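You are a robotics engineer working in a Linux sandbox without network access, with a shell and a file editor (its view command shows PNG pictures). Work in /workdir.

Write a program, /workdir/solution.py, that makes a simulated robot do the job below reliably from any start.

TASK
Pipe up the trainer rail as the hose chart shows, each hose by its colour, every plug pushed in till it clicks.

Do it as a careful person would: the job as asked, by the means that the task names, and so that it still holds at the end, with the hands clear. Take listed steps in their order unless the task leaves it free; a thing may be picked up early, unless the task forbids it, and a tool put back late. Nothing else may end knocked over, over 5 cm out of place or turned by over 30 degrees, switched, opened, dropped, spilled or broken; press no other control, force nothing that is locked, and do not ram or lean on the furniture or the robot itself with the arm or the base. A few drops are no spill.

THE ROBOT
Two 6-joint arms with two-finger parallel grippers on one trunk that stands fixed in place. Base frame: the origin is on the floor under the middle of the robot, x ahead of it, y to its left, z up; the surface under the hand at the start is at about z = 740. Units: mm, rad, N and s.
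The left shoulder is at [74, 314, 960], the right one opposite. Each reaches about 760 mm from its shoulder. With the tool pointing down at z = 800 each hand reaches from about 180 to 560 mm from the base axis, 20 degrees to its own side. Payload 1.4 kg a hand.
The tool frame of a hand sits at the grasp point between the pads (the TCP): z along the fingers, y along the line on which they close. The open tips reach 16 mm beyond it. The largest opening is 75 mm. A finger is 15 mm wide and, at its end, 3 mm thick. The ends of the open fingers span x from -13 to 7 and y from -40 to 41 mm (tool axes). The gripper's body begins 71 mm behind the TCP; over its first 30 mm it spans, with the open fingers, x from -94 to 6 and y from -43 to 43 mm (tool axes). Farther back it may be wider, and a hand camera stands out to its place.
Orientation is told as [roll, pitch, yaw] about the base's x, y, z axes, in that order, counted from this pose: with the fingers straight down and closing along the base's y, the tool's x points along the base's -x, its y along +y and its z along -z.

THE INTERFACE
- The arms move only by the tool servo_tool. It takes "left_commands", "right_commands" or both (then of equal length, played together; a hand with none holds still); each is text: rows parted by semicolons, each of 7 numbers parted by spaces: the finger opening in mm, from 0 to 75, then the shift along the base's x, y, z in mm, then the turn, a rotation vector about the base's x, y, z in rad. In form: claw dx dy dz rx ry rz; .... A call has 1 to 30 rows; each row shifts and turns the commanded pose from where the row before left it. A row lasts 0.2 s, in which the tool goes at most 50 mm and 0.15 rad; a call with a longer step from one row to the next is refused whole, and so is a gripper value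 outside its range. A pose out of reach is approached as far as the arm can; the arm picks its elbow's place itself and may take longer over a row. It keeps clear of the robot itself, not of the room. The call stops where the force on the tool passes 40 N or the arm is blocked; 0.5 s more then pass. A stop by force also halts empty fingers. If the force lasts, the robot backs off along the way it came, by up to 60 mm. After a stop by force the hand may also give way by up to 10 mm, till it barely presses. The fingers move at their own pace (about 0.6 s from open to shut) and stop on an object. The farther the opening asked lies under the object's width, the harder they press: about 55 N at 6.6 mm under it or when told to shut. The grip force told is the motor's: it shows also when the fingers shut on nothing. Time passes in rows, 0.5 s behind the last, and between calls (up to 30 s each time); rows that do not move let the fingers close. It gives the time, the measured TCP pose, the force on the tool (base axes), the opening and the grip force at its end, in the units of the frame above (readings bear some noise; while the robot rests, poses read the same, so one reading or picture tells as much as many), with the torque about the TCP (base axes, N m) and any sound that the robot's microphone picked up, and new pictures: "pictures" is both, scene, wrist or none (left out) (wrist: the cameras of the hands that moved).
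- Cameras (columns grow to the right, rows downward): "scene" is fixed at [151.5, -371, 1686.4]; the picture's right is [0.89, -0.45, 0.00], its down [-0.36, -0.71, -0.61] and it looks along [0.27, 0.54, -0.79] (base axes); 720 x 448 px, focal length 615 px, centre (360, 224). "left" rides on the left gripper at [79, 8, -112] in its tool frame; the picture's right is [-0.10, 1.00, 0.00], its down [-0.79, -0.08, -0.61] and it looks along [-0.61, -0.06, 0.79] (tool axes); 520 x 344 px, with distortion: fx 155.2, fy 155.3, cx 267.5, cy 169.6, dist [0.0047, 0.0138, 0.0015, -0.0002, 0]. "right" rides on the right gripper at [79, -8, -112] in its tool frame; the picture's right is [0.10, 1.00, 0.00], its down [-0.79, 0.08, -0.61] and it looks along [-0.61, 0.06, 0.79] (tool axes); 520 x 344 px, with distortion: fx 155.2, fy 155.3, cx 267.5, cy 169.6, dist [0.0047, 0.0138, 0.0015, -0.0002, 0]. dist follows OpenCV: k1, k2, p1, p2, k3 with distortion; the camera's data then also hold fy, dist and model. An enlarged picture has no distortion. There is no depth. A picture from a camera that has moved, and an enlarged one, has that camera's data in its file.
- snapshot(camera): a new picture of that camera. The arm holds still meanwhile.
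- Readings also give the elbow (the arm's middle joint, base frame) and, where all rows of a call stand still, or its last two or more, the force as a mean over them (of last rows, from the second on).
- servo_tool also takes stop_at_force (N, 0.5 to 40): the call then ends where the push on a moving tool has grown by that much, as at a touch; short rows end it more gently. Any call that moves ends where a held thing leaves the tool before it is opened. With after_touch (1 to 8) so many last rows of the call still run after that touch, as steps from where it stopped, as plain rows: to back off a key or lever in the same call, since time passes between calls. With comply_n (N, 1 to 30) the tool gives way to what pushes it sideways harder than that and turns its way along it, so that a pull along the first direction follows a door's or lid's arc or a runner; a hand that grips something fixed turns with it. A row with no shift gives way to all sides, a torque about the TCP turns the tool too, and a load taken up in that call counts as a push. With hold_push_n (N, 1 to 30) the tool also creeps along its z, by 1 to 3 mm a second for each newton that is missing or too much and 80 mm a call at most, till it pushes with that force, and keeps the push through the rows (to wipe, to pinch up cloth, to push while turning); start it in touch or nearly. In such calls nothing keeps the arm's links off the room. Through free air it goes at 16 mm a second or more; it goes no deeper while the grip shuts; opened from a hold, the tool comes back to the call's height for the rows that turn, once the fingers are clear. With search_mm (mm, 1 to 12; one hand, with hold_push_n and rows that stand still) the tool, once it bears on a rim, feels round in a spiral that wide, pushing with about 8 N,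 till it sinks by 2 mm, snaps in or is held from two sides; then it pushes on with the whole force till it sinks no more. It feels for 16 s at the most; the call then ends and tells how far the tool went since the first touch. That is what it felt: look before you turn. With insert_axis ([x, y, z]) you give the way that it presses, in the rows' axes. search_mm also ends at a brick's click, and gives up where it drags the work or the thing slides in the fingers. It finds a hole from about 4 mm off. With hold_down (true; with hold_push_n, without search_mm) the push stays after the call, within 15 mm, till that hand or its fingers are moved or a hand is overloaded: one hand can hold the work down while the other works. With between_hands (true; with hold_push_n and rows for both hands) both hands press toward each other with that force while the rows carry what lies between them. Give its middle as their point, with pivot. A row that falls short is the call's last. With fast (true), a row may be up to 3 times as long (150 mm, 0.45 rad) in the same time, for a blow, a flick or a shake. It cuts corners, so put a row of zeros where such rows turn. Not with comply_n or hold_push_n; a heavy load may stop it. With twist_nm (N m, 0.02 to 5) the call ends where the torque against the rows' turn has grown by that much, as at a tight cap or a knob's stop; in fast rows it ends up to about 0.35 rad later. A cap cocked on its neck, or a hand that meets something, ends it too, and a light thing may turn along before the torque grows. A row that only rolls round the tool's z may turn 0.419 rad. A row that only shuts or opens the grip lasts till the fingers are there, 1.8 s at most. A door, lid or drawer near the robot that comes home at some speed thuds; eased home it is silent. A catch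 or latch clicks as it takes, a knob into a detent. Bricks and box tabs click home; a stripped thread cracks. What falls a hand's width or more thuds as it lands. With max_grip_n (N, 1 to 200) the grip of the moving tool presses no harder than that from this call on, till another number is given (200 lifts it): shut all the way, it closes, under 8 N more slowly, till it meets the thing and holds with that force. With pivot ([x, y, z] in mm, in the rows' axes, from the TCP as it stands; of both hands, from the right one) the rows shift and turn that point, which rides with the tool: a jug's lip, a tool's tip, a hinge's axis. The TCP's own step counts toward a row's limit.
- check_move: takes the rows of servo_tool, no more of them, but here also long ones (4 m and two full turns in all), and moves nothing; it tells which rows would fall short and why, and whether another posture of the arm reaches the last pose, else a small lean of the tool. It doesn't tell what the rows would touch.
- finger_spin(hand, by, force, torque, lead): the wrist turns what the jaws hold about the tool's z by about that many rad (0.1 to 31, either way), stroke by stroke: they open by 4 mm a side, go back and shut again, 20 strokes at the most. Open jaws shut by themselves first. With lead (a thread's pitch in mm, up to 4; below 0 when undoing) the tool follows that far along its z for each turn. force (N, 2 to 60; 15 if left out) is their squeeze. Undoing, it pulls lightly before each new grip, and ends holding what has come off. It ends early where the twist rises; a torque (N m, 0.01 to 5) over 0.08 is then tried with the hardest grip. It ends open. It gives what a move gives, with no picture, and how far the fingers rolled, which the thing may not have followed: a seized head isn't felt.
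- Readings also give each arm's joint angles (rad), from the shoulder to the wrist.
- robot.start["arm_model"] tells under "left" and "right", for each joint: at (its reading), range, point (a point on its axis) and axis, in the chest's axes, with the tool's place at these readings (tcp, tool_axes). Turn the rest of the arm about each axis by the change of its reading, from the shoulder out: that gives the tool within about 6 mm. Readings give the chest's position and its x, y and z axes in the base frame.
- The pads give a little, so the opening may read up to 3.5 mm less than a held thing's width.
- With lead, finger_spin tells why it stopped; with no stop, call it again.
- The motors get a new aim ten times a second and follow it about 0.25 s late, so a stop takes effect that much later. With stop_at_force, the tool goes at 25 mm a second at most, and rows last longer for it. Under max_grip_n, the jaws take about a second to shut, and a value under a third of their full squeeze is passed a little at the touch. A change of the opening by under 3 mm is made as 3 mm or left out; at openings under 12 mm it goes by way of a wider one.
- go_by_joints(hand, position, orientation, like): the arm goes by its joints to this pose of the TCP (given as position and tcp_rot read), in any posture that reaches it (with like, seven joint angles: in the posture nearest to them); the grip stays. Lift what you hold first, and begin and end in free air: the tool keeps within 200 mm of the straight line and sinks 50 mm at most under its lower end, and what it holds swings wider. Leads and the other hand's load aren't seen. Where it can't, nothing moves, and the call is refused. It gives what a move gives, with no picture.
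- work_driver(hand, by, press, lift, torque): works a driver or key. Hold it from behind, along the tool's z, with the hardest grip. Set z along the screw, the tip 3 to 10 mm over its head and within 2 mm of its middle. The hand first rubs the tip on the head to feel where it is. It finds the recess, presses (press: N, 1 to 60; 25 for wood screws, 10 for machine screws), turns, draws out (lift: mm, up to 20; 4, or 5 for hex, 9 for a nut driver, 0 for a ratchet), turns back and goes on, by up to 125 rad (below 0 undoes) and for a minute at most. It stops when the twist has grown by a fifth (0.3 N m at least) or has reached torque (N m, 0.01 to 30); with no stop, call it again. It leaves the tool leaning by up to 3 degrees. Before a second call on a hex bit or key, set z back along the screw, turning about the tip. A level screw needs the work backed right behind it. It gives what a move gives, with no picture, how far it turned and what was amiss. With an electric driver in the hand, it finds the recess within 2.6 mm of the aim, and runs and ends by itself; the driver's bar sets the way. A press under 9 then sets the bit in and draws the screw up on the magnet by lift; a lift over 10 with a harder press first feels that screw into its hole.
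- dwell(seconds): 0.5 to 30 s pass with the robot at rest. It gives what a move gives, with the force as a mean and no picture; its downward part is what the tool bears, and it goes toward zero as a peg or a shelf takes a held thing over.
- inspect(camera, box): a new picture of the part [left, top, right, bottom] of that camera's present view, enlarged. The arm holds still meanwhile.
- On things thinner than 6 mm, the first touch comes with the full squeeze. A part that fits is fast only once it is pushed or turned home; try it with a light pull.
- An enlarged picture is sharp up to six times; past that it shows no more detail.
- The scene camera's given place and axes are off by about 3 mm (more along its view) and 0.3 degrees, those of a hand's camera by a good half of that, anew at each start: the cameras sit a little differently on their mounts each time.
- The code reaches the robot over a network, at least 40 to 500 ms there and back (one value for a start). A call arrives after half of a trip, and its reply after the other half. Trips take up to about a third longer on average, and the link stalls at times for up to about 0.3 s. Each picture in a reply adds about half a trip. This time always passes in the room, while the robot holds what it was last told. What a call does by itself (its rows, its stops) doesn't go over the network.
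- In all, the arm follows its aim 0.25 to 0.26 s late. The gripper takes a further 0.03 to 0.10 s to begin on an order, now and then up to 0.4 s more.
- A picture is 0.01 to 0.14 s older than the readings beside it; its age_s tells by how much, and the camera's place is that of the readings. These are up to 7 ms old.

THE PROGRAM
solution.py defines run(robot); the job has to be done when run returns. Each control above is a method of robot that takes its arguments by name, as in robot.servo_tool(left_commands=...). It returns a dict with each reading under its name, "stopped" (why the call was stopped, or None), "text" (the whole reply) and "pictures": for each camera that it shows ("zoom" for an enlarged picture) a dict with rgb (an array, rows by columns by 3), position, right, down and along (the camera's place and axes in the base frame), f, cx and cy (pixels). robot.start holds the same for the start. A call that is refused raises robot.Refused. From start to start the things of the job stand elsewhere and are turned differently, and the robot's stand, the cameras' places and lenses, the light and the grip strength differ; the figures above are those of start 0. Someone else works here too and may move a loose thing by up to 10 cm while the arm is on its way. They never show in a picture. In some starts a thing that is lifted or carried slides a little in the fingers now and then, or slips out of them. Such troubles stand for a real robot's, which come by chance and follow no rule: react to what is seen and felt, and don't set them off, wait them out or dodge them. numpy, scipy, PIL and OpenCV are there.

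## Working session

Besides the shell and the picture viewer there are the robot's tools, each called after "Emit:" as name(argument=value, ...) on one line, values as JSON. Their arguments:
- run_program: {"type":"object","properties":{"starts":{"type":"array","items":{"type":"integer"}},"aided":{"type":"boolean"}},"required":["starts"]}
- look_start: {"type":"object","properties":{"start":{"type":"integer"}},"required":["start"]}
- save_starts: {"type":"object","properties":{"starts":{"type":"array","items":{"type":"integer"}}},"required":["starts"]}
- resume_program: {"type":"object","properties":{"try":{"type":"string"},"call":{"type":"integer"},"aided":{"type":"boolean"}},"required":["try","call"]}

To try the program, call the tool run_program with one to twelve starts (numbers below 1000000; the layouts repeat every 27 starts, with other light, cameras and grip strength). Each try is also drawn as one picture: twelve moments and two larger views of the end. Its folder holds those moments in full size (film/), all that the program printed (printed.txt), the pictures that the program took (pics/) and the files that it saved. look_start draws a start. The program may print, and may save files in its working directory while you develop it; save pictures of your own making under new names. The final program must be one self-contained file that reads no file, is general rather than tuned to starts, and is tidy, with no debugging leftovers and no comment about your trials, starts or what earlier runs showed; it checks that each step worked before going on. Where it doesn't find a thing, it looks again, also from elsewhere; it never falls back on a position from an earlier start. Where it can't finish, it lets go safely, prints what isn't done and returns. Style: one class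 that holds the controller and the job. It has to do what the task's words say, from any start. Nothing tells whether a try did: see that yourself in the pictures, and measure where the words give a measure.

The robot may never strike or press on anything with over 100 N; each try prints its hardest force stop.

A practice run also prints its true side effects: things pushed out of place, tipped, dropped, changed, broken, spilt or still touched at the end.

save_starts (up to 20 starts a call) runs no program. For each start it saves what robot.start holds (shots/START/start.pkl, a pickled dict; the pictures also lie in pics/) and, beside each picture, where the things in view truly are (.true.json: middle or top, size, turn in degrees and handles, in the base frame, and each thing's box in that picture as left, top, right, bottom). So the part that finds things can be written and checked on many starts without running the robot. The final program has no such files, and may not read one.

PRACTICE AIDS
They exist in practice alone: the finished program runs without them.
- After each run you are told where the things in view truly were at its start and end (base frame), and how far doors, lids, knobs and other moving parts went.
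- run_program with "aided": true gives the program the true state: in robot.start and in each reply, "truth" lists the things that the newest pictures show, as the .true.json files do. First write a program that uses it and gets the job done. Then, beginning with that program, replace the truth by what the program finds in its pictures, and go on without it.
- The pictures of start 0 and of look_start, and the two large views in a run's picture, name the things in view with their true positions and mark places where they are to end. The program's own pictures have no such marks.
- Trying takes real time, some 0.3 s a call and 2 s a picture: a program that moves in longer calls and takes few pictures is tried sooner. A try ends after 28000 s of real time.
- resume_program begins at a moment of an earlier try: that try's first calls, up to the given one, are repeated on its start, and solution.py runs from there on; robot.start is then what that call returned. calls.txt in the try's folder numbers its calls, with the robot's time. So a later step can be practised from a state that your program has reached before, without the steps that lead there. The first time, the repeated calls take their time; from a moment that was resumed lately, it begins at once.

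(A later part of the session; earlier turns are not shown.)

```bash
cd /workdir; sed -n 420,800p dev/sol.py
```

```text
def likeness(view, colour, rotations, places):
    """How much the picture looks like a plug, from 0 to 1, for each pair of rotation and place."""
    plain = tint(view, colour)
    width = 1 + 2 * int(2 * view["f"] / max(np.median(depth(view, places)), 50))
    shares = []
    for spots, image in zip(PLUG_SPOTS, [plain] * 4 + [cv2.dilate(plain, np.ones((width, width)))]):
        points = np.einsum("rij,sj->rsi", rotations, np.array(spots, float))[:, None] + places[None, :, None]
        shares.append(sample(image, project(view, points)).mean(-1))
    body, nose, beside, ferrule, hose = shares
    return body * (1 - nose) * (1 - 0.6 * beside) * (1 - 0.3 * ferrule) * (0.5 + 0.5 * hose)


def find_plugs(view, colour):
    """The plugs of a colour that lie on the table in this view, as (likeness, frame), the best first."""
    thickness = cv2.distanceTransform((tint(view, colour) > 0.5).astype(np.uint8), cv2.DIST_L2, 5)
    rows, columns = np.nonzero((thickness > 2) & (thickness == cv2.dilate(thickness, np.ones((5, 5)))))
    spots = on_level(view, np.c_[columns, rows] + 0.5, PLUG_RADIUS)
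    radius = thickness[rows, columns] * depth(view, spots) / view["f"]
    plausible = (radius > 4.4) & (radius < 16) & on_table(spots) & (view["hidden"][rows, columns] == 0)
    rotations = np.array([turn(Z * yaw) for yaw in np.arange(36) * np.pi / 18])
    nearby = np.array([(x, y, 0.0) for x in range(-8, 9, 2) for y in range(-8, 9, 2)])
    found, tried = [], []
    for spot in spots[plausible][np.argsort(-radius[plausible])]:
        if all(np.linalg.norm(spot - other) > 6 for other in tried) and len(tried) < 40:
            tried.append(spot)
            scores = likeness(view, colour, rotations, spot + nearby)
            r, p = np.unravel_index(scores.argmax(), scores.shape)
            found.append((scores[r, p], pose(rotations[r], spot + nearby[p])))
    return apart([entry for entry in found if entry[0] > 0.4], lambda entry: entry)


def apart(entries, score_and_frame):
    """The best-scoring entries of those whose frames nearly coincide."""
    kept = []
    for entry in sorted(entries, key=lambda entry: -score_and_frame(entry)[0]):
        place = score_and_frame(entry)[1][:3, 3]
        if all(np.linalg.norm(place - score_and_frame(other)[1][:3, 3]) > 14 for other in kept):
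            kept.append(entry)
    return kept


def body_border(view, plug):
    """Points on the border of a plug's coloured body as the camera sees it, and the way out of the colour."""
    eye = apply(np.linalg.inv(plug), view["pose"][:3, 3])[0]
    scale = view["f"] / max(depth(view, plug[:3, 3]), 30)
    shapes, points, normals = [], [], []
    for corners, coloured in sorted(PLUG_PARTS, key=lambda p: -abs(np.clip(eye, p[0][0, 0], p[0][-1, 0]) - eye)):
        pixels = project(view, apply(plug, corners))
        hull = cv2.convexHull(pixels.astype(np.float32), returnPoints=False)[:, 0]
        corners, pixels = corners[hull], pixels[hull]
        sides = np.roll(pixels, -1, 0) - pixels
        lengths = np.linalg.norm(sides, axis=1)
        starts = np.r_[0, np.cumsum(lengths)]
        marks = np.linspace(0, starts[-1], int(np.clip(starts[-1] / scale, 8, 150)), endpoint=False)
        side = np.minimum(np.searchsorted(starts, marks, "right") - 1, len(sides) - 1)
        share = ((marks - starts[side]) / np.maximum(lengths[side], 1e-9))[:, None]
        points.append(corners[side] * (1 - share) + np.roll(corners, -1, 0)[side] * share)
        normals.append(unit(sides[side])[:, ::-1] * [1, -1])
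        shapes.append((pixels, sides, coloured))
    points, normals = np.vstack(points), np.vstack(normals)
    pixels, colours = project(view, apply(plug, points)), []
    for offset in (-0.6, -0.05, 0.05, 0.6):
        colours.append(np.zeros(len(points), bool))
        for corners, sides, coloured in shapes:
            to = (pixels + offset * scale * normals)[:, None] - corners
            colours[-1][(sides[:, 0] * to[..., 1] - sides[:, 1] * to[..., 0] >= 0).all(1)] = coloured
    keep = (colours[0] == colours[1]) & (colours[1] != colours[2]) & (colours[2] == colours[3])
    return points[keep], (normals * np.where(colours[1], 1, -1)[:, None])[keep]


def fit_plug(view, colour, start, spread, rounds, held=False):
    """Move a plug's frame till its body's border fits the picture. Also gives the share of the border that fits."""
    plug, weight = start, np.linalg.inv(spread)
    for reach in rounds:
        points, across = body_border(view, plug)
        usable = (points[:, 0] < -8) | ((points[:, 0] > 11.9) & (np.abs(points[:, 1]) < 6)) | (not held)
        points, across = points[usable], across[usable]
        if len(points) < 10:
            return start, 0.0
        pixels = project(view, apply(plug, points))
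        scale = view["f"] / max(depth(view, plug[:3, 3]), 30)
        span = reach * scale + 3
        offsets = np.arange(-span, span + 0.01, 0.5)
        probes = pixels[:, None] + offsets[None, :, None] * across[:, None]
        rgb, coloured = sample(view["soft"], probes), sample(tint(view, colour), probes)
        fall = coloured[:, :-6] - coloured[:, 6:]
        strength = np.linalg.norm(rgb[:, 2:-4] - rgb[:, 4:-2], axis=2) * np.clip(fall, 0, 0.2)
        best, shift, _ = strongest(strength, offsets[3:-3], span)
        seen = (fall[np.arange(len(best)), best] > 0.2) & in_picture(view, pixels)
        pixels = pixels + shift[:, None] * across
        for _ in range(3):
            placed = apply(plug, points)
            slope = edge_slopes(view, placed, across) / scale
            rows = np.c_[slope, np.cross(placed - plug[:3, 3], slope)]
            misses = ((pixels - project(view, placed)) * across).sum(1) / scale
            trust = seen * ((1 + (misses / (0.7 * reach)) ** 2) * (0.1 + 0.3 * reach)) ** -2
            pull = rows.T @ (trust * misses) - weight @ gap_between(start, plug)
            plug = stepped(plug, np.linalg.solve(rows.T @ (rows * trust[:, None]) + weight, pull))
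    return plug, float(np.mean(seen & (np.abs(misses) < 0.25 + 0.5 / scale)))


def refit_plug(view, colour, frame, sd, starts, held=False):
    """The best fit near a frame, tried from several starts; sd and starts are in that frame's axes.

    A held plug shows too little of its border to tell its distance, so it is only moved across the line of sight.
    """
    local = dict(view, pose=np.linalg.inv(frame) @ view["pose"])
    spread = np.diag(np.square(sd))
    if held:
        sight = np.r_[unit(local["pose"][:3, 3]), 0, 0, 0]
        spread = np.linalg.inv(np.linalg.inv(spread) + 400 * np.outer(sight, sight))
    fits = [fit_plug(local, colour, start, spread, (2, 1, 0.5, 0.4), held) for start in starts]
    plug, share = max(fits, key=lambda fit: fit[1])
    return frame @ plug, share


def find_held_plug(view, colour, expected):
    """A plug between the fingers, and the share of its border that fits. It counts as slipped only on clear evidence."""
    sd = (2.5, 1, 2.5, 0.02, 0.12, 0.03)
    fit = refit_plug(view, colour, expected, sd, [pose(position=Y * aside) for aside in (0, -1.5, 1.5)], held=True)
    if fit[1] > 0.6:
        return fit
    starts = [pose(turn(Y * tilt), (0.45 * up, 0, 0.9 * up)) for up in (0, -3, 3) for tilt in (0, -0.2, 0.2)]
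    slipped = refit_plug(view, colour, expected, sd, starts[1:], held=True)
    return slipped if slipped[1] > fit[1] + 0.1 else fit


def lying_plugs(view, colour):
    """The plugs of a colour on the table in this view, fitted, as dicts with a score from 0 to 1."""
    plugs = []
    for alike, frame in find_plugs(view, colour)[:6]:
        frame, share = refit_plug(view, colour, frame, (3, 3, 1.5, 0.05, 0.08, 0.2), [np.eye(4)])
        if alike * share > 0.27:
            plugs.append(dict(colour=colour, frame=frame, score=alike * share, reach=-PLUG_TAIL))
    return plugs


# ---------------------------------------------------------------- hoses on the map

def find_hose(view, colour, frame):
    """The frame of the short, free stretch of hose that lies nearest to this one in the view; None if there is none."""
    on, beside = (np.array([(x, y, -4) for x in range(-9, 10, 3) for y in ys], float) for ys in ((-1.5, 0, 1.5), (-7, 7)))
    found = []
    for aside, yaw in itertools.product(np.arange(-16, 16.1, 0.5), np.arange(-0.42, 0.43, 0.07)):
        trial = frame @ pose(turn(Z * yaw), Y * aside)
        hose, bare = (sample(tint(view, colour), project(view, apply(trial, spots))).mean() for spots in (on, beside))
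        found.append((hose * (1 - bare) - 0.008 * abs(aside), trial))
    score, best = max(found, key=lambda entry: entry[0])
    return best if score > 0.4 else None


def trace(litter, colour, starts, length):
    """Follow a hose over the map from the best of these starts; rows of x, y and the way onward, every STEP mm."""
    match = np.where(litter == COLOURS.index(colour), 1, np.where(litter == BARE, 0, 0.45))
    match = cv2.GaussianBlur(match.astype(np.float32), (0, 0), 1.5)
    bends = np.array([-0.24, -0.14, -0.06, 0, 0.06, 0.14, 0.24])
    paths, scores = np.array(starts, float)[:, None], np.zeros(len(starts))
    for _ in range(int(length / STEP)):
        ways = (paths[:, -1, 2, None] + bends).ravel()
        places = np.repeat(paths[:, -1, :2], len(bends), 0) + STEP * np.c_[np.cos(ways), np.sin(ways)]
        totals = (scores[:, None] - 5 * bends ** 2).ravel() + on_map(match, places)
        order = np.argsort(-totals)
        distinct = np.unique(np.round(np.c_[places / 2.5, ways / 0.12])[order], axis=0, return_index=True)[1]
        kept = order[np.sort(distinct)[:400]]
        paths, scores = np.concatenate([paths[kept // len(bends)], np.c_[places, ways][kept, None]], 1), totals[kept]
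    lost = np.convolve(on_map(litter, paths[0]) < 0, np.ones(5), "full")[4:] >= 5
    return paths[0][:max(1, np.argmax(np.r_[lost, True]))]


# ---------------------------------------------------------------- the order of the work

def trouble(colour, spans, covers):
    """How much the other hoses would be in the way if this one were fitted now. Spans: where the loose ones lie."""
    (low, high), (right, left) = spans[colour], ZONES[colour]
    middle, goal = (low + high) / 2, (right + left) / 2
    second_plug = high if middle > goal else low
    dragged = sorted((second_plug, min(max(second_plug, left - 240), right + 240)))
    cost = 0
    for other in set(COLOURS) - {colour}:
        a, b = spans.get(other, ZONES[other])
        if other in spans:
            cost += min(max(3 * (min(b, left + 22) - max(a, right - 22)), 0), 75) + 12 * ((other, colour) in covers)
            cost += 60 * (min(middle, goal) < (a + b) / 2 < max(middle, goal))
        else:
            cost += 60 * (dragged[0] < b + 22 and dragged[1] > a - 22)
    return cost


def free_slots(colour, spans):
    """Places along the rail where this hose has room to lie, each with the room at its sides."""
    taken = sorted(tuple(spans.get(other, ZONES[other])) for other in COLOURS if other != colour)
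    wishes = [y + aside for y in ZONES[colour] for aside in (-35, 35)] + list(ROOM)
    slots, edge = {}, ROOM[0]
    for low, high in taken + [(ROOM[1], ROOM[1])]:
        room = min(95, (low - edge) / 2)
        if room > 68:
            slots.update({round(min(max(wish, edge + room), low - room), -1): room for wish in wishes})
        edge = max(edge, high)
    return slots.items()


def disorder(spans):
    """How many hoses at least must change places before all lie in the order of their ports."""
    middles, runs = [sum(spans.get(colour, ZONES[colour])) for colour in COLOURS], []
    for middle in middles:
        runs.append(1 + max([run for run, other in zip(runs, middles) if other > middle], default=0))
    return len(middles) - max(runs)


def first_step(spans, covers, efforts):
    """The first step of the cheapest way to fit the loose hoses so that none is buried under another.

    A step is a colour and the slot that it is laid in, or None if it is fitted. Efforts: what is known of first steps.
    """
    def effort(colour, slot, steps):
        """A hose that is hard to take stays so until it or one that touches it has been moved."""
        if not steps:
            return efforts.get((colour, slot), EASY / 2)
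        low, high = first_spans[colour]
        if any(first_spans[moved][0] < high + 15 and first_spans[moved][1] > low - 15 for moved, _ in steps):
            return 0
        known = [cost for step, cost in efforts.items() if step[0] == colour and (step[1] is None) == (slot is None)]
        return np.clip(min(known, default=0) - EASY / 2, 0, 80)

    queue, seen, count, first_spans = [(0, 0, 0, spans, covers, ())], set(), itertools.count(1), spans
    while queue:
        _, _, cost, spans, covers, steps = heapq.heappop(queue)
        if not spans:
            return steps[0] if steps else None
        state = frozenset(spans.items())
        if state in seen and len(steps) > 1:
            continue
        seen.add(state)
        for colour, (low, high) in spans.items():
            rest = {other: span for other, span in spans.items() if other != colour}
            options = [(None, trouble(colour, spans, covers), rest)]
            if len(seen) < 3000:
                lifting = 25 + 35 * any(under == colour for _, under in covers)
                options += [(slot, lifting + 0.3 * (95 - room) + 0.01 * abs(slot - (low + high) / 2),
                             {**rest, colour: (slot - LAID_WIDTH / 2, slot + LAID_WIDTH / 2)})
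                            for slot, room in free_slots(colour, spans)
                            if 30 < max(slot - low, high - slot) - LAID_WIDTH / 2 < 650]
            for slot, price, after in options:
                total = cost + price + effort(colour, slot, steps)
                heapq.heappush(queue, (total + 30 * disorder(after) + 2 * len(after), next(count), total, after,
                                       {pair for pair in covers if colour not in pair}, steps + ((colour, slot),)))
    return None


class HoseFitter:
    """The controller of the two arms, and the job. One hand works at a time while the other is parked."""

    def __init__(self, robot):
        self.robot, self.reading, self.sounds = robot, robot.start, ""
        self.chest = np.array(robot.start["chest position"], float)
        self.arms = robot.start["arm_model"]
        self.lens = {hand: robot.start["pictures"][hand] for hand in HANDS}
        self.mount = {hand: np.linalg.inv(self.read_tool(hand)) @ self.read_camera(self.lens[hand]) for hand in HANDS}
        self.aim = {hand: self.read_tool(hand) for hand in HANDS}
        self.hand, self.claw, self.trim = HANDS[0], OPEN, np.zeros(3)
        self.table_colour = {hand: np.array([150.0, 145, 100]) for hand in HANDS}

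        # The rail's place and turn in the base frame and both arms' errors, with their covariance.
        self.errors = np.r_[520.0, 370.0, TABLE_Z, 0.0, np.zeros(2 * len(ARM_SD))]
        self.doubt = np.diag(np.r_[50.0, 150.0, 1.5, 0.05, ARM_SD, ARM_SD] ** 2)

        self.held = None
        self.filled, self.pressed_again, self.searched = set(), set(), False
        self.sightings = {}
        self.litter = np.full(MAP_X.shape, UNSEEN)
        self.setbacks, self.shifts = [], []

    # ------------------------------------------------------------ where the hands are

    def read_tool(self, hand):
        rotation = Rotation.from_euler("xyz", self.reading[hand + "_tcp_rot"]).as_matrix()
        return pose(rotation @ DOWN, self.reading[hand + "_position"])

    @staticmethod
    def read_camera(picture):
        return pose(squared_up([picture["right"], picture["down"], picture["along"]]), picture["position"])

    def joints(self):
        return np.array(self.reading[self.hand + "_joint angles"])[JOINTS]

    def shoulder(self, hand):
        return self.chest + self.arms[hand]["point"][0]

    def chain(self, hand, angles):
        """The tool's pose at these joint angles, and each joint's axis and a point on it."""
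        arm, frame, axes, points = self.arms[hand], pose(position=self.chest), [], []
        for j, angle in zip(JOINTS, angles):
            axis, point = np.array(arm["axis"][j]), np.array(arm["point"][j])
            axes.append(frame[:3, :3] @ axis)
            points.append(apply(frame, point))
            frame = frame @ about(axis * (angle - arm["at"][j]), point)
        return frame @ pose(squared_up(arm["tool_axes"]), arm["tcp"]), np.array(axes), np.array(points)

    @staticmethod
    def share(hand):
        """Which of the errors belong to this arm."""
        return 4 + len(ARM_SD) * HANDS.index(hand) + np.arange(len(ARM_SD))

    def rail(self, errors=None):
        errors = self.errors if errors is None else errors
        return pose(turn(Z * errors[3]), errors[:3])

    def correction(self, hand, angles, errors=None):
        """The transform from a pose as the arm reads it to the true pose in the rail's frame."""
        own = (self.errors if errors is None else errors)[self.share(hand)]
        tool, axes, points = self.chain(hand, angles)
        masses = (((points[1] + points[2]) / 2, 2, 1.2), ((points[2] + points[3]) / 2, 3, 1.0),
                  (points[4], 4, 0.4), (points[5] + 40 * tool[:3, 2], 6, 0.8))
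        load = np.zeros(6)
        for centre, count, mass in masses:
            lever = centre - points[:count]
            load[:count] += 0.00981 * mass * (lever[:, 0] * axes[:count, 1] - lever[:, 1] * axes[:count, 0])
        bent = self.chain(hand, angles + own[:6] + own[PLAY] + load * np.r_[0, own[11:15], 0])[0]
        foot = shifted(about(np.r_[own[6:8], 0], points[0]), own[8:11])
        return np.linalg.inv(self.rail(errors)) @ foot @ bent @ np.linalg.inv(tool)

    def tool(self, errors=None):
        return self.correction(self.hand, self.joints(), errors) @ self.read_tool(self.hand)

    def camera(self, read, errors=None):
        own = (self.errors if errors is None else errors)[self.share(self.hand)]
        return self.correction(self.hand, self.joints(), errors) @ read @ pose(turn(own[18:21]), own[15:18])

    def solve(self, hand, target):
        """The joint angles and the reading at which the tool truly is at target, and whether it gets there."""
        low, high = np.array(self.arms[hand]["range"])[JOINTS].T
        angles = np.array([0, 0.5, 1.7, 0.5, 1.57, 0])
        for _ in range(3):
            wanted = np.linalg.inv(self.correction(hand, angles)) @ target
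            for _ in range(15):
                tool, axes, points = self.chain(hand, angles)
                miss = gap_between(tool, wanted) * [1, 1, 1, 200, 200, 200]
                if np.linalg.norm(miss) < 0.3:
                    break
                slopes = np.c_[np.cross(axes, tool[:3, 3] - points), 200 * axes].T
                step = np.linalg.solve(slopes.T @ slopes + 25 * np.eye(6), slopes.T @ miss)
                angles = np.clip(angles + step / max(1, np.abs(step).max() / 0.4),
                                 low + JOINT_MARGIN, high - JOINT_MARGIN)
        return angles, wanted, np.linalg.norm(miss) < 1

    def is_clear(self, tool):
        """Whether a hand at this pose keeps off the rail, the plugs in it, the table and the robot itself."""
        camera = apply(tool, CAMERA_CORNERS)
        points = np.vstack([camera] + [apply(tool, finger_points(AJAR, side)) for side in (1, -1)])
        x, y, z = points.T
        hits = (x > 3) & (z < 18) & (y < 74) & (y > -744)
        hits |= (x < TABLE_EDGE - 3) & (z < 1)
        hits |= (x > 10) & (z < 79) & (y < 40) & (y > -700)
        for port, place in enumerate(PORTS):
            hits |= (x > (-42 if port in self.filled else -3)) & (np.hypot(y - place[1], z - PORT_Z) < 11.5)
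        x, y, z = apply(self.rail(), camera).T
        camera_hits = (camera[:, 2] < 15) | (np.hypot(x, y) < TRUNK_RADIUS) | ((x < STAND_FRONT) & (z < STAND_TOP))
        return not (hits.any() or camera_hits.any())

    def strain(self, hand, port, pitch):
        """The cost of pushing a plug into a port with a nearly straight elbow."""
        angles, _, reached = self.solve(hand, grasp_pose(in_port(port, HOME), pitch))
        return 90 * max(0, 1.2 - angles[2]) if reached else 1000

    def can_take(self, hand, *tools):
        return all(map(self.is_clear, tools)) and all(self.solve(hand, tool)[2] for tool in tools)

    # ------------------------------------------------------------ motion

    def servo(self, steps):
        """Play these rows; False if the arm was stopped or fell short."""
        hand = self.hand
        rows = "; ".join(" ".join("%.5f" % value for value in (self.claw, *step)) for step in steps)
        self.reading = self.robot.servo_tool(**{hand + "_commands": rows})
        self.sounds += str(self.reading.get("heard", ""))
        arrived = not self.reading["stopped"] and "out of reach" not in self.reading["text"]
        for step in steps:
            self.aim[hand] = stepped(self.aim[hand], step)
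        if not arrived:
            self.aim[hand] = self.read_tool(hand)
```

```bash
cd /workdir; sed -n 800,1140p dev/sol.py
```

```text
            self.aim[hand] = self.read_tool(hand)
        play = self.share(hand)[PLAY]
        kept = 0.9 * np.exp(-np.abs(np.array(steps)[:, :3]).sum() / 60)
        self.errors[play] *= kept
        self.doubt[play] *= kept
        self.doubt[:, play] *= kept
        self.doubt[play, play] += (1 - kept ** 2) * ARM_SD[PLAY] ** 2
        return arrived

    def play(self, steps):
        return all(self.servo(steps[first:first + 30]) for first in range(0, len(steps), 30))

    def rows_through(self, aims, pace):
        """Rows of at most pace mm through these commanded poses."""
        steps = []
        for here, there in zip(aims, aims[1:]):
            whole = gap_between(here, there)
            count = 1 + int(max(np.linalg.norm(whole[:3]) / pace, np.linalg.norm(whole[3:]) / min(0.14, pace / 200)))
            steps += [whole / count] * count
        return steps

    def aim_for(self, target):
        return shifted(self.solve(self.hand, target)[1], self.trim)

    def move(self, *targets, pace=40.0):
        """Take the tool through these true poses, ease in at the last and let the soft arm settle."""
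        *steps, last = self.rows_through([self.aim[self.hand], *map(self.aim_for, targets)], pace)
        return self.play(steps + [share * last for share in (0.7, 0.3, 0, 0)])

    def arrive(self, target):
        """In free air: take the hand's resting pose for the commanded one where they differ, and make up the rest."""
        resting = self.read_tool(self.hand)
        if np.linalg.norm(gap_between(resting, self.aim[self.hand]) * [1, 1, 1, 120, 120, 120]) < 4:
            return True
        self.aim[self.hand] = resting
        return self.move(target)

    def travel(self, target):
        """Take the empty hand to a target, high over the hoses unless it is near. A stretched arm is drawn in first."""
        for _ in range(3):
            here, self.trim = self.tool(), np.zeros(3)
            far = np.linalg.norm(gap_between(here, target)[:3]) > 25
            low = [frame for frame in (here, target) if far and frame[2, 3] < SAFE_Z - 5]
            if self.move(*[shifted(frame, Z * (SAFE_Z - frame[2, 3])) for frame in low], target) and self.arrive(target):
                return True
            if "out of reach" not in self.reading["text"]:
                break
            self.play([np.r_[20 * unit(self.shoulder(self.hand) - self.read_tool(self.hand)[:3, 3]), 0, 0, 0]] * 2)
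        return False

    def grip(self, opening):
        self.claw = opening
        self.servo([np.zeros(6)])
        return self.reading[self.hand + "_finger_gap"]

    def in_base(self, x, y, z, yaw, pitch):
        """A pose given in the base frame for the left hand, mirrored for the right one."""
        side = 1 if self.hand == "left" else -1
        return np.linalg.inv(self.rail()) @ pose(hand_turn(yaw * side, pitch), (x, y * side, z))

    def park(self):
        self.claw = OPEN
        self.travel(self.in_base(300, 470, 960, 0.3, 0.3))

    def use(self, hand):
        if hand != self.hand:
            self.park()
            self.hand = hand

    # ------------------------------------------------------------ seeing

    def look(self, point, width):
        """An enlarged picture of the hand's camera round a point, with the camera's true pose."""
        lens = self.lens[self.hand]
        size = np.array(lens["rgb"].shape[1::-1])
        wide = dict(pose=self.camera(self.read_tool(self.hand) @ self.mount[self.hand]), f=lens["f"],
                    centre=np.array([lens["cx"], lens["cy"]]))
        half = size * width / size[0] / 2
        middle = np.clip(project(wide, point), half, size - half)
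        reply = self.robot.inspect(camera=self.hand, box=[int(round(v)) for v in (*(middle - half), *(middle + half))])
        self.sounds += str(reply.get("heard", ""))
        picture = reply["pictures"]["zoom"]
        rgb, read = np.asarray(picture["rgb"], np.float32), self.read_camera(picture)
        soft = cv2.GaussianBlur(rgb, (0, 0), 0.7)
        view = dict(rgb=rgb, soft=soft, grey=soft[..., :2].mean(2), read=read, pose=self.camera(read), f=picture["f"],
                    centre=np.array([picture["cx"], picture["cy"]]), hidden=np.zeros(rgb.shape[:2], np.float32), tints={})
        tool = self.tool()
        for side in (1, -1):
            paint_out(view, apply(tool, finger_points(self.reading[self.hand + "_finger_gap"], side)))
        for plug in [in_port(port, HOME) for port in self.filled] + ([tool @ self.held["frame"]] if self.held else []):
            if depth(view, plug[:3, 3]) > 60:
                for corners, _ in PLUG_PARTS:
                    paint_out(view, apply(plug, corners * [1, 1.2, 1.2]))
        bare = table_colour(view)
        if bare is not None:
            self.table_colour[self.hand] = bare
        view["table"] = self.table_colour[self.hand]
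        return view

    def slopes(self, frame_for):
        """How a frame that depends on the errors changes with each of them."""
        here, slopes = frame_for(self.errors), np.zeros((6, len(self.errors)))
        for k in (*range(4), *self.share(self.hand)):
            nudged = self.errors.copy()
            nudged[k] += 1e-4
            slopes[:, k] = gap_between(here, frame_for(nudged)) / 1e-4
        return slopes

    def update(self, slopes, miss, sd):
        """A Kalman step for readings that miss by that much and change with the errors by these slopes."""
        gain = self.doubt @ slopes.T @ np.linalg.inv(slopes @ self.doubt @ slopes.T + sd ** 2 * np.eye(len(miss)))
        self.errors, self.doubt = self.errors + gain @ miss, self.doubt - gain @ slopes @ self.doubt

    def trust_fingertips(self):
        """The arm's errors may turn the hand by degrees, but they shift its fingertips by millimetres only."""
        self.update(self.slopes(lambda errors: self.rail(errors) @ self.tool(errors))[:3], np.zeros(3), 5)

    def trust_grip(self, view, plug):
        """A held plug lies midway between the fingers, which tells where the camera sits on the hand."""
        def in_tool(errors):
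            return np.linalg.inv(self.tool(errors)) @ self.camera(view["read"], errors) @ np.linalg.inv(view["pose"]) @ plug

        self.update(self.slopes(in_tool)[1:2], -in_tool(self.errors)[1:2, 3], 0.5)

    def learn(self, read, seen, information):
        """Update the errors from a camera pose that the rail's picture gave (an iterated Kalman step)."""
        noise = np.linalg.inv(information + 1e-6 * np.eye(6)) + np.diag([0.15] * 3 + [0.0005] * 3) ** 2
        before = self.errors.copy()
        for _ in range(2):
            slopes = self.slopes(lambda errors: self.camera(read, errors))
            gain = self.doubt @ slopes.T @ np.linalg.inv(slopes @ self.doubt @ slopes.T + noise)
            self.errors = before + gain @ (gap_between(self.camera(read), seen) + slopes @ (self.errors - before))
        self.doubt = self.doubt - gain @ slopes @ self.doubt
        self.doubt = (self.doubt + self.doubt.T) / 2

    def register(self, views, search=False):
        """Fit the camera to the rail in views taken from one place, and learn from it."""
        read, start = views[0]["read"], views[0]["pose"]
        slopes = self.slopes(lambda errors: self.camera(read, errors))
        spread = slopes @ self.doubt @ slopes.T + np.diag([0.5] * 3 + [0.002] * 3) ** 2

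        def best_fit(guesses):
            fits = [fit_camera(views, guess, match_edges, spread, (3, 2, 1.2, 0.8, 0.8)) for guess in guesses]
            return max(fits, key=lambda fit: (np.abs(fit[2]) < 0.6).sum())

        seen, information, misses = best_fit([start] + (guess_camera(views, spread) if search else []))
        if search:
            # The row of ports alone looks the same from all round it.
            seen, information, misses = best_fit([about(Y * 0.04 * k, PORTS[0]) @ seen for k in (0, -1, 1, -2, 2, -3, 3)])
        expected = sum(edges_in_view(dict(view, pose=seen)).sum() for view in views)
        needed = max(100, 0.9 * len(misses), 0.55 * expected) if search else max(20, 0.7 * len(misses))
        found = (np.abs(misses) < 0.6).sum() > needed
        if found:
            self.learn(read, seen, information)
            for view in views:
                view["pose"] = self.camera(view["read"])
        return found

    def calibrate(self):
        """Find the rail and learn this arm's errors by looking at it from several poses; start over if they disagree."""
        self.travel(self.in_base(*CALIBRATION[0]))
        self.trust_fingertips()
        before = self.errors, self.doubt
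        for stands in (CALIBRATION, CALIBRATION[::-1]):
            self.errors, self.doubt = before[0].copy(), before[1].copy()
            found = 0
            for stand in stands:
                self.travel(self.in_base(*stand))
                middle = np.clip(self.tool()[1, 3], -500, -150)
                found += self.register([self.look([0, middle + aside, 50], 170) for aside in (-170, 170)], search=True)
                if found == 4:
                    return True
        return found >= 2

    def survey(self, viewpoint):
        """Look at each stretch of the table that may have changed, for plugs and for where hoses lie."""
        x, aside, z, pitch = viewpoint
        for station in STATIONS[::1 if self.hand == "left" else -1]:
            stand = pose(hand_turn(0, pitch), (x, station + aside, z))
            hands = [] if station in self.sightings else [hand for hand in HANDS if self.solve(hand, stand)[2]]
            if not hands:
                continue
            self.use(self.hand if self.hand in hands else hands[0])
            self.claw = OPEN
            self.travel(stand)
            view = self.look([-140, station, 0], 260)
            self.register([view])
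            self.sightings[station] = [plug for colour in COLOURS for plug in lying_plugs(view, colour)
                                       if abs(plug["frame"][1, 3] - station) < 110]
            strip = np.abs(MAP_Y[0, :, None] - STATIONS).argmin(1) == list(STATIONS).index(station)
            self.litter[:, strip] = hose_map(view, np.stack([MAP_X, MAP_Y, 0 * MAP_X + 4], -1)[:, strip])
        self.map_plugs()

    def map_plugs(self):
        """Enter the loose plugs' metal parts in the map, in the colour of their hose."""
        for index, colour in enumerate(COLOURS):
            for plug in self.loose_plugs(colour):
                along, aside, _ = apply(np.linalg.inv(plug["frame"]), np.stack([MAP_X, MAP_Y, 0 * MAP_X], -1)).transpose(2, 0, 1)
                inside = np.abs(aside) < np.interp(along, (-PLUG_TAIL, -12, 17, 18, PLUG_TIP), (4, 6, 7, 3.5, 3.5), 0, 0)
                self.litter[inside & (self.litter == BARE)] = index

    def forget(self, *ys):
        """Drop what is known of the table between these places along the rail."""
        for station in STATIONS[(STATIONS > min(ys) - 115) & (STATIONS < max(ys) + 115)]:
            self.sightings.pop(station, None)

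    def open_ports(self, colour):
        return [port for port, (_, _, wanted) in enumerate(CHART) if wanted == colour and port not in self.filled]

    def anchors(self, colour):
        """The places along the rail at which a hose is plugged in."""
        return [y for port, (_, y, wanted) in enumerate(CHART) if wanted == colour and port in self.filled]

    def loose_plugs(self, colour):
        """As many of the best sightings of a colour as it has ports to fill."""
        seen = [plug for found in self.sightings.values() for plug in found if plug["colour"] == colour]
        return apart(seen, lambda plug: (plug["score"], plug["frame"]))[:len(self.open_ports(colour))]

    def stretches(self, colour, starts, outward):
        """Short stretches of a hose, traced from a plug or out toward one that isn't seen.

        Each faces that plug and has its reach to it, and tells what lies on it and how much it would snag if lifted.
        """
        path = trace(self.litter, colour, starts, HOSE_LENGTH if outward else 0.67 * HOSE_LENGTH)
        found = []
        for k, (x, y, way) in enumerate(path):
            frame = lying(x, y, way if outward else way + np.pi)
            labels = on_map(self.litter, apply(frame, np.mgrid[-4:5, -1:2, 0:1].reshape(3, -1).T))
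            under = [other for other in COLOURS if other != colour and np.mean(labels == COLOURS.index(other)) > 0.4]
            found.append(dict(colour=colour, frame=frame, reach=HOSE_LENGTH - k * STEP if outward else k * STEP,
                              under=under[0] if under else None))
        return [dict(stretch, snag=self.snag(found, stretch["reach"])) for stretch in found]

    def snag(self, stretches, reach):
        """The cost of lifting a hose at this reach, for the hoses that lie on it just behind."""
        return max([10 if len(self.open_ports(stretch["under"])) == 2 else 70 for stretch in stretches
                    if stretch["under"] and reach - 10 < stretch["reach"] < reach + 85], default=0)

    def hose(self, colour):
        """What the survey shows of a hose: its loose plugs, its stretches, and its span along the rail."""
        plugs, stretches = self.loose_plugs(colour), []
        tails = [[(*apply(plug["frame"], -PLUG_TAIL * X)[:2], heading(plug["frame"]) + np.pi)] for plug in plugs]
        for plug, tail in zip(plugs, tails):
            own = self.stretches(colour, tail, False)
            plug["snag"] = self.snag(own, plug["reach"])
            stretches += own
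        if len(plugs) < len(self.open_ports(colour)):
            cells = np.c_[MAP_X.ravel(), MAP_Y.ravel()][self.litter.ravel() == COLOURS.index(colour)][::15]
            starts = (sum(tails, []) or [(-30, y + aside, np.pi) for y in self.anchors(colour) for aside in range(-12, 13, 3)]
                      or [(x, y, way) for x, y in cells for way in np.arange(0, 6.2, 0.4)])
            if starts:
                stretches += [stretch for stretch in self.stretches(colour, starts, True) if stretch["reach"] < 215]
        ys = [part["frame"][1, 3] for part in plugs + stretches]
        return dict(plugs=plugs, stretches=stretches, span=(round(min(ys)), round(max(ys))) if ys else None)

    def depth_in(self, port):
        """How deep a plug of the right colour sits in this port, seen from where the hand is; None if there is none."""
        views = [self.look(PORTS[port] - 15 * X, width) for width in (110, 260)]
        self.register(views)
        starts = [pose(position=-back * X) for back in (0, 4, 8, 12)]
        plug, share = refit_plug(views[0], CHART[port][2], in_port(port, HOME), (4, 0.3, 0.3, 0.4, 0.03, 0.03), starts)
        return plug[0, 3] + PLUG_TIP if share > 0.35 else None

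    # ------------------------------------------------------------ choosing what to do

    def clutter(self, part, first, last, half=18):
        """The share of a strip along a plug or a stretch of hose that other things take up."""
        along, aside = np.mgrid[first:last, -half:half + 1]
        found = on_map(self.litter, apply(part["frame"], np.stack([along, aside, 0 * along], -1)))
        return np.mean((found >= 0) & ((found != COLOURS.index(part["colour"])) | (np.abs(aside) > 12)))

    def shadow(self, frame):
        """How much the fitted plugs and their hoses are in the way of a hand at this place."""
        return max([shadow_of(port, frame[:3, 3]) for port in self.filled], default=0)

    def grasps(self, part, places, ways, pitches):
        """Ways to take a plug or a stretch of hose, each with its cost."""
        frame = part["frame"]
        setbacks = [job for job in self.setbacks if job["part"]["colour"] == part["colour"]
                    and np.linalg.norm(gap_between(job["part"]["frame"], frame)[:3]) < 25]
        for along in places:
            cost = (300 * self.clutter(part, along - 12, along + 10) + 55 * self.shadow(frame) + part["snag"]
                    + 0.4 * abs(along))
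            for backward, hand, pitch in itertools.product(ways, HANDS, pitches):
                side = apply(self.rail(), frame[:3, 3])[1] * (1 if hand == "left" else -1)
                failures = sum(2 + (hand == job["hand"]) + (pitch == job["pitch"]) + (along == job["along"]) for job in setbacks)
                yield dict(part=part, hand=hand, pitch=pitch, along=along, backward=backward,
                           cost=cost + 20 * abs(pitch - pitches[0]) + 0.05 * max(0, 50 - side) + 5 * failures)

    @staticmethod
    def grasp_of(job, frame=None):
        return grasp_pose(job["part"]["frame"] if frame is None else frame, job["pitch"], job["along"], job["backward"])

    def can_hold(self, job, *frames):
        """Whether the job's hand can hold its part at these frames, and lift it from the first."""
        tools = [self.grasp_of(job, frame) for frame in frames]
        return self.can_take(job["hand"], *tools, shifted(tools[0], Z * (CARRY_Z - PLUG_RADIUS)))

    def fitting(self, plugs):
        """The cheapest way to take one of a hose's loose plugs straight to a port."""
        jobs = []
        for plug in plugs:
            place, ports = plug["frame"][:3, 3], self.open_ports(plug["colour"])
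            twins = [other["frame"][:3, 3] for other in plugs if other is not plug]
            for port in ports:
                cost = sum(40 * shadow_of(port, twin) for twin in twins)
                if len(ports) == 2:
                    # The left plug belongs in the left port, and the one that draws the hose out goes first.
                    on_left = all(place[1] > twin[1] for twin in twins)
                    cost += 25 * (on_left != (port == ports[0])) + 12 * (on_left != (PORTS[port, 1] > place[1]))
                for job in self.grasps(plug, (0, -4), (False,), PITCHES):
                    failures = sum(other.get("port") == port and other["hand"] == job["hand"] for other in self.setbacks)
                    strain = self.strain(job["hand"], port, job["pitch"])
                    jobs.append(dict(job, port=port, cost=job["cost"] + cost + strain + 8 * failures))
        return next((job for job in cheapest(jobs)
                     if self.can_hold(job, job["part"]["frame"], in_port(job["port"], HOME))), None)

    def free_spot(self, job, goal):
        """Where the job's hand can lay its part so that the plug lies free, near goal and facing the rail."""
        part, spots = job["part"], []
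        to_part = pose(position=-X * (part["reach"] + PLUG_TAIL))
        slack, anchors = 0.8 * (HOSE_LENGTH - part["reach"]), self.anchors(part["colour"])
        yaws = [2.4, -2.4, 1.9, -1.9, 1.4, -1.4] if job["backward"] else [0, 0.6, -0.6, 1.2, -1.2]
        for x, y, yaw in itertools.product(range(-195, -60, 25), part["frame"][1, 3] + np.arange(-240, 241, 20), yaws):
            plug = lying(x, y, yaw)
            spot = plug @ to_part
            change = gap_between(part["frame"], spot)
            if (ROOM[0] + 40 < y < ROOM[1] - 40 and TABLE_EDGE < spot[0, 3] < -50
                    and np.linalg.norm(change * [1, 1, 0, 0, 0, 70]) > 45
                    and all(np.hypot(spot[0, 3] + 37, spot[1, 3] - anchor) < slack for anchor in anchors)):
                cost = (250 * self.clutter(dict(part, frame=plug), -45, 36, 26) + 12 * abs(yaw) + 0.1 * abs(x + 85)
                        + 55 * self.shadow(plug) + 0.06 * abs(y - goal) + 0.05 * abs(change[1]))
                spots.append(dict(spot=spot, cost=cost))
        return next((entry["spot"] for entry in cheapest(spots)[:300] if self.can_hold(job, entry["spot"])), None)

    def shifting(self, hose, goal):
        """The cheapest way to draw one end of a hose to a better place, by its plug or by the hose behind it."""
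        jobs = [job for plug in hose["plugs"] for job in self.grasps(plug, (0, -4, 13), (False, True), SHIFT_PITCHES)]
        jobs += [dict(job, cost=job["cost"] + 6 + 0.25 * stretch["reach"]) for stretch in hose["stretches"][2::3]
                 for job in self.grasps(stretch, (0,), (False, True), HOSE_PITCHES)]
        for job in cheapest(dict(job, cost=job["cost"] + EASY + 10 * job["backward"]) for job in jobs):
```

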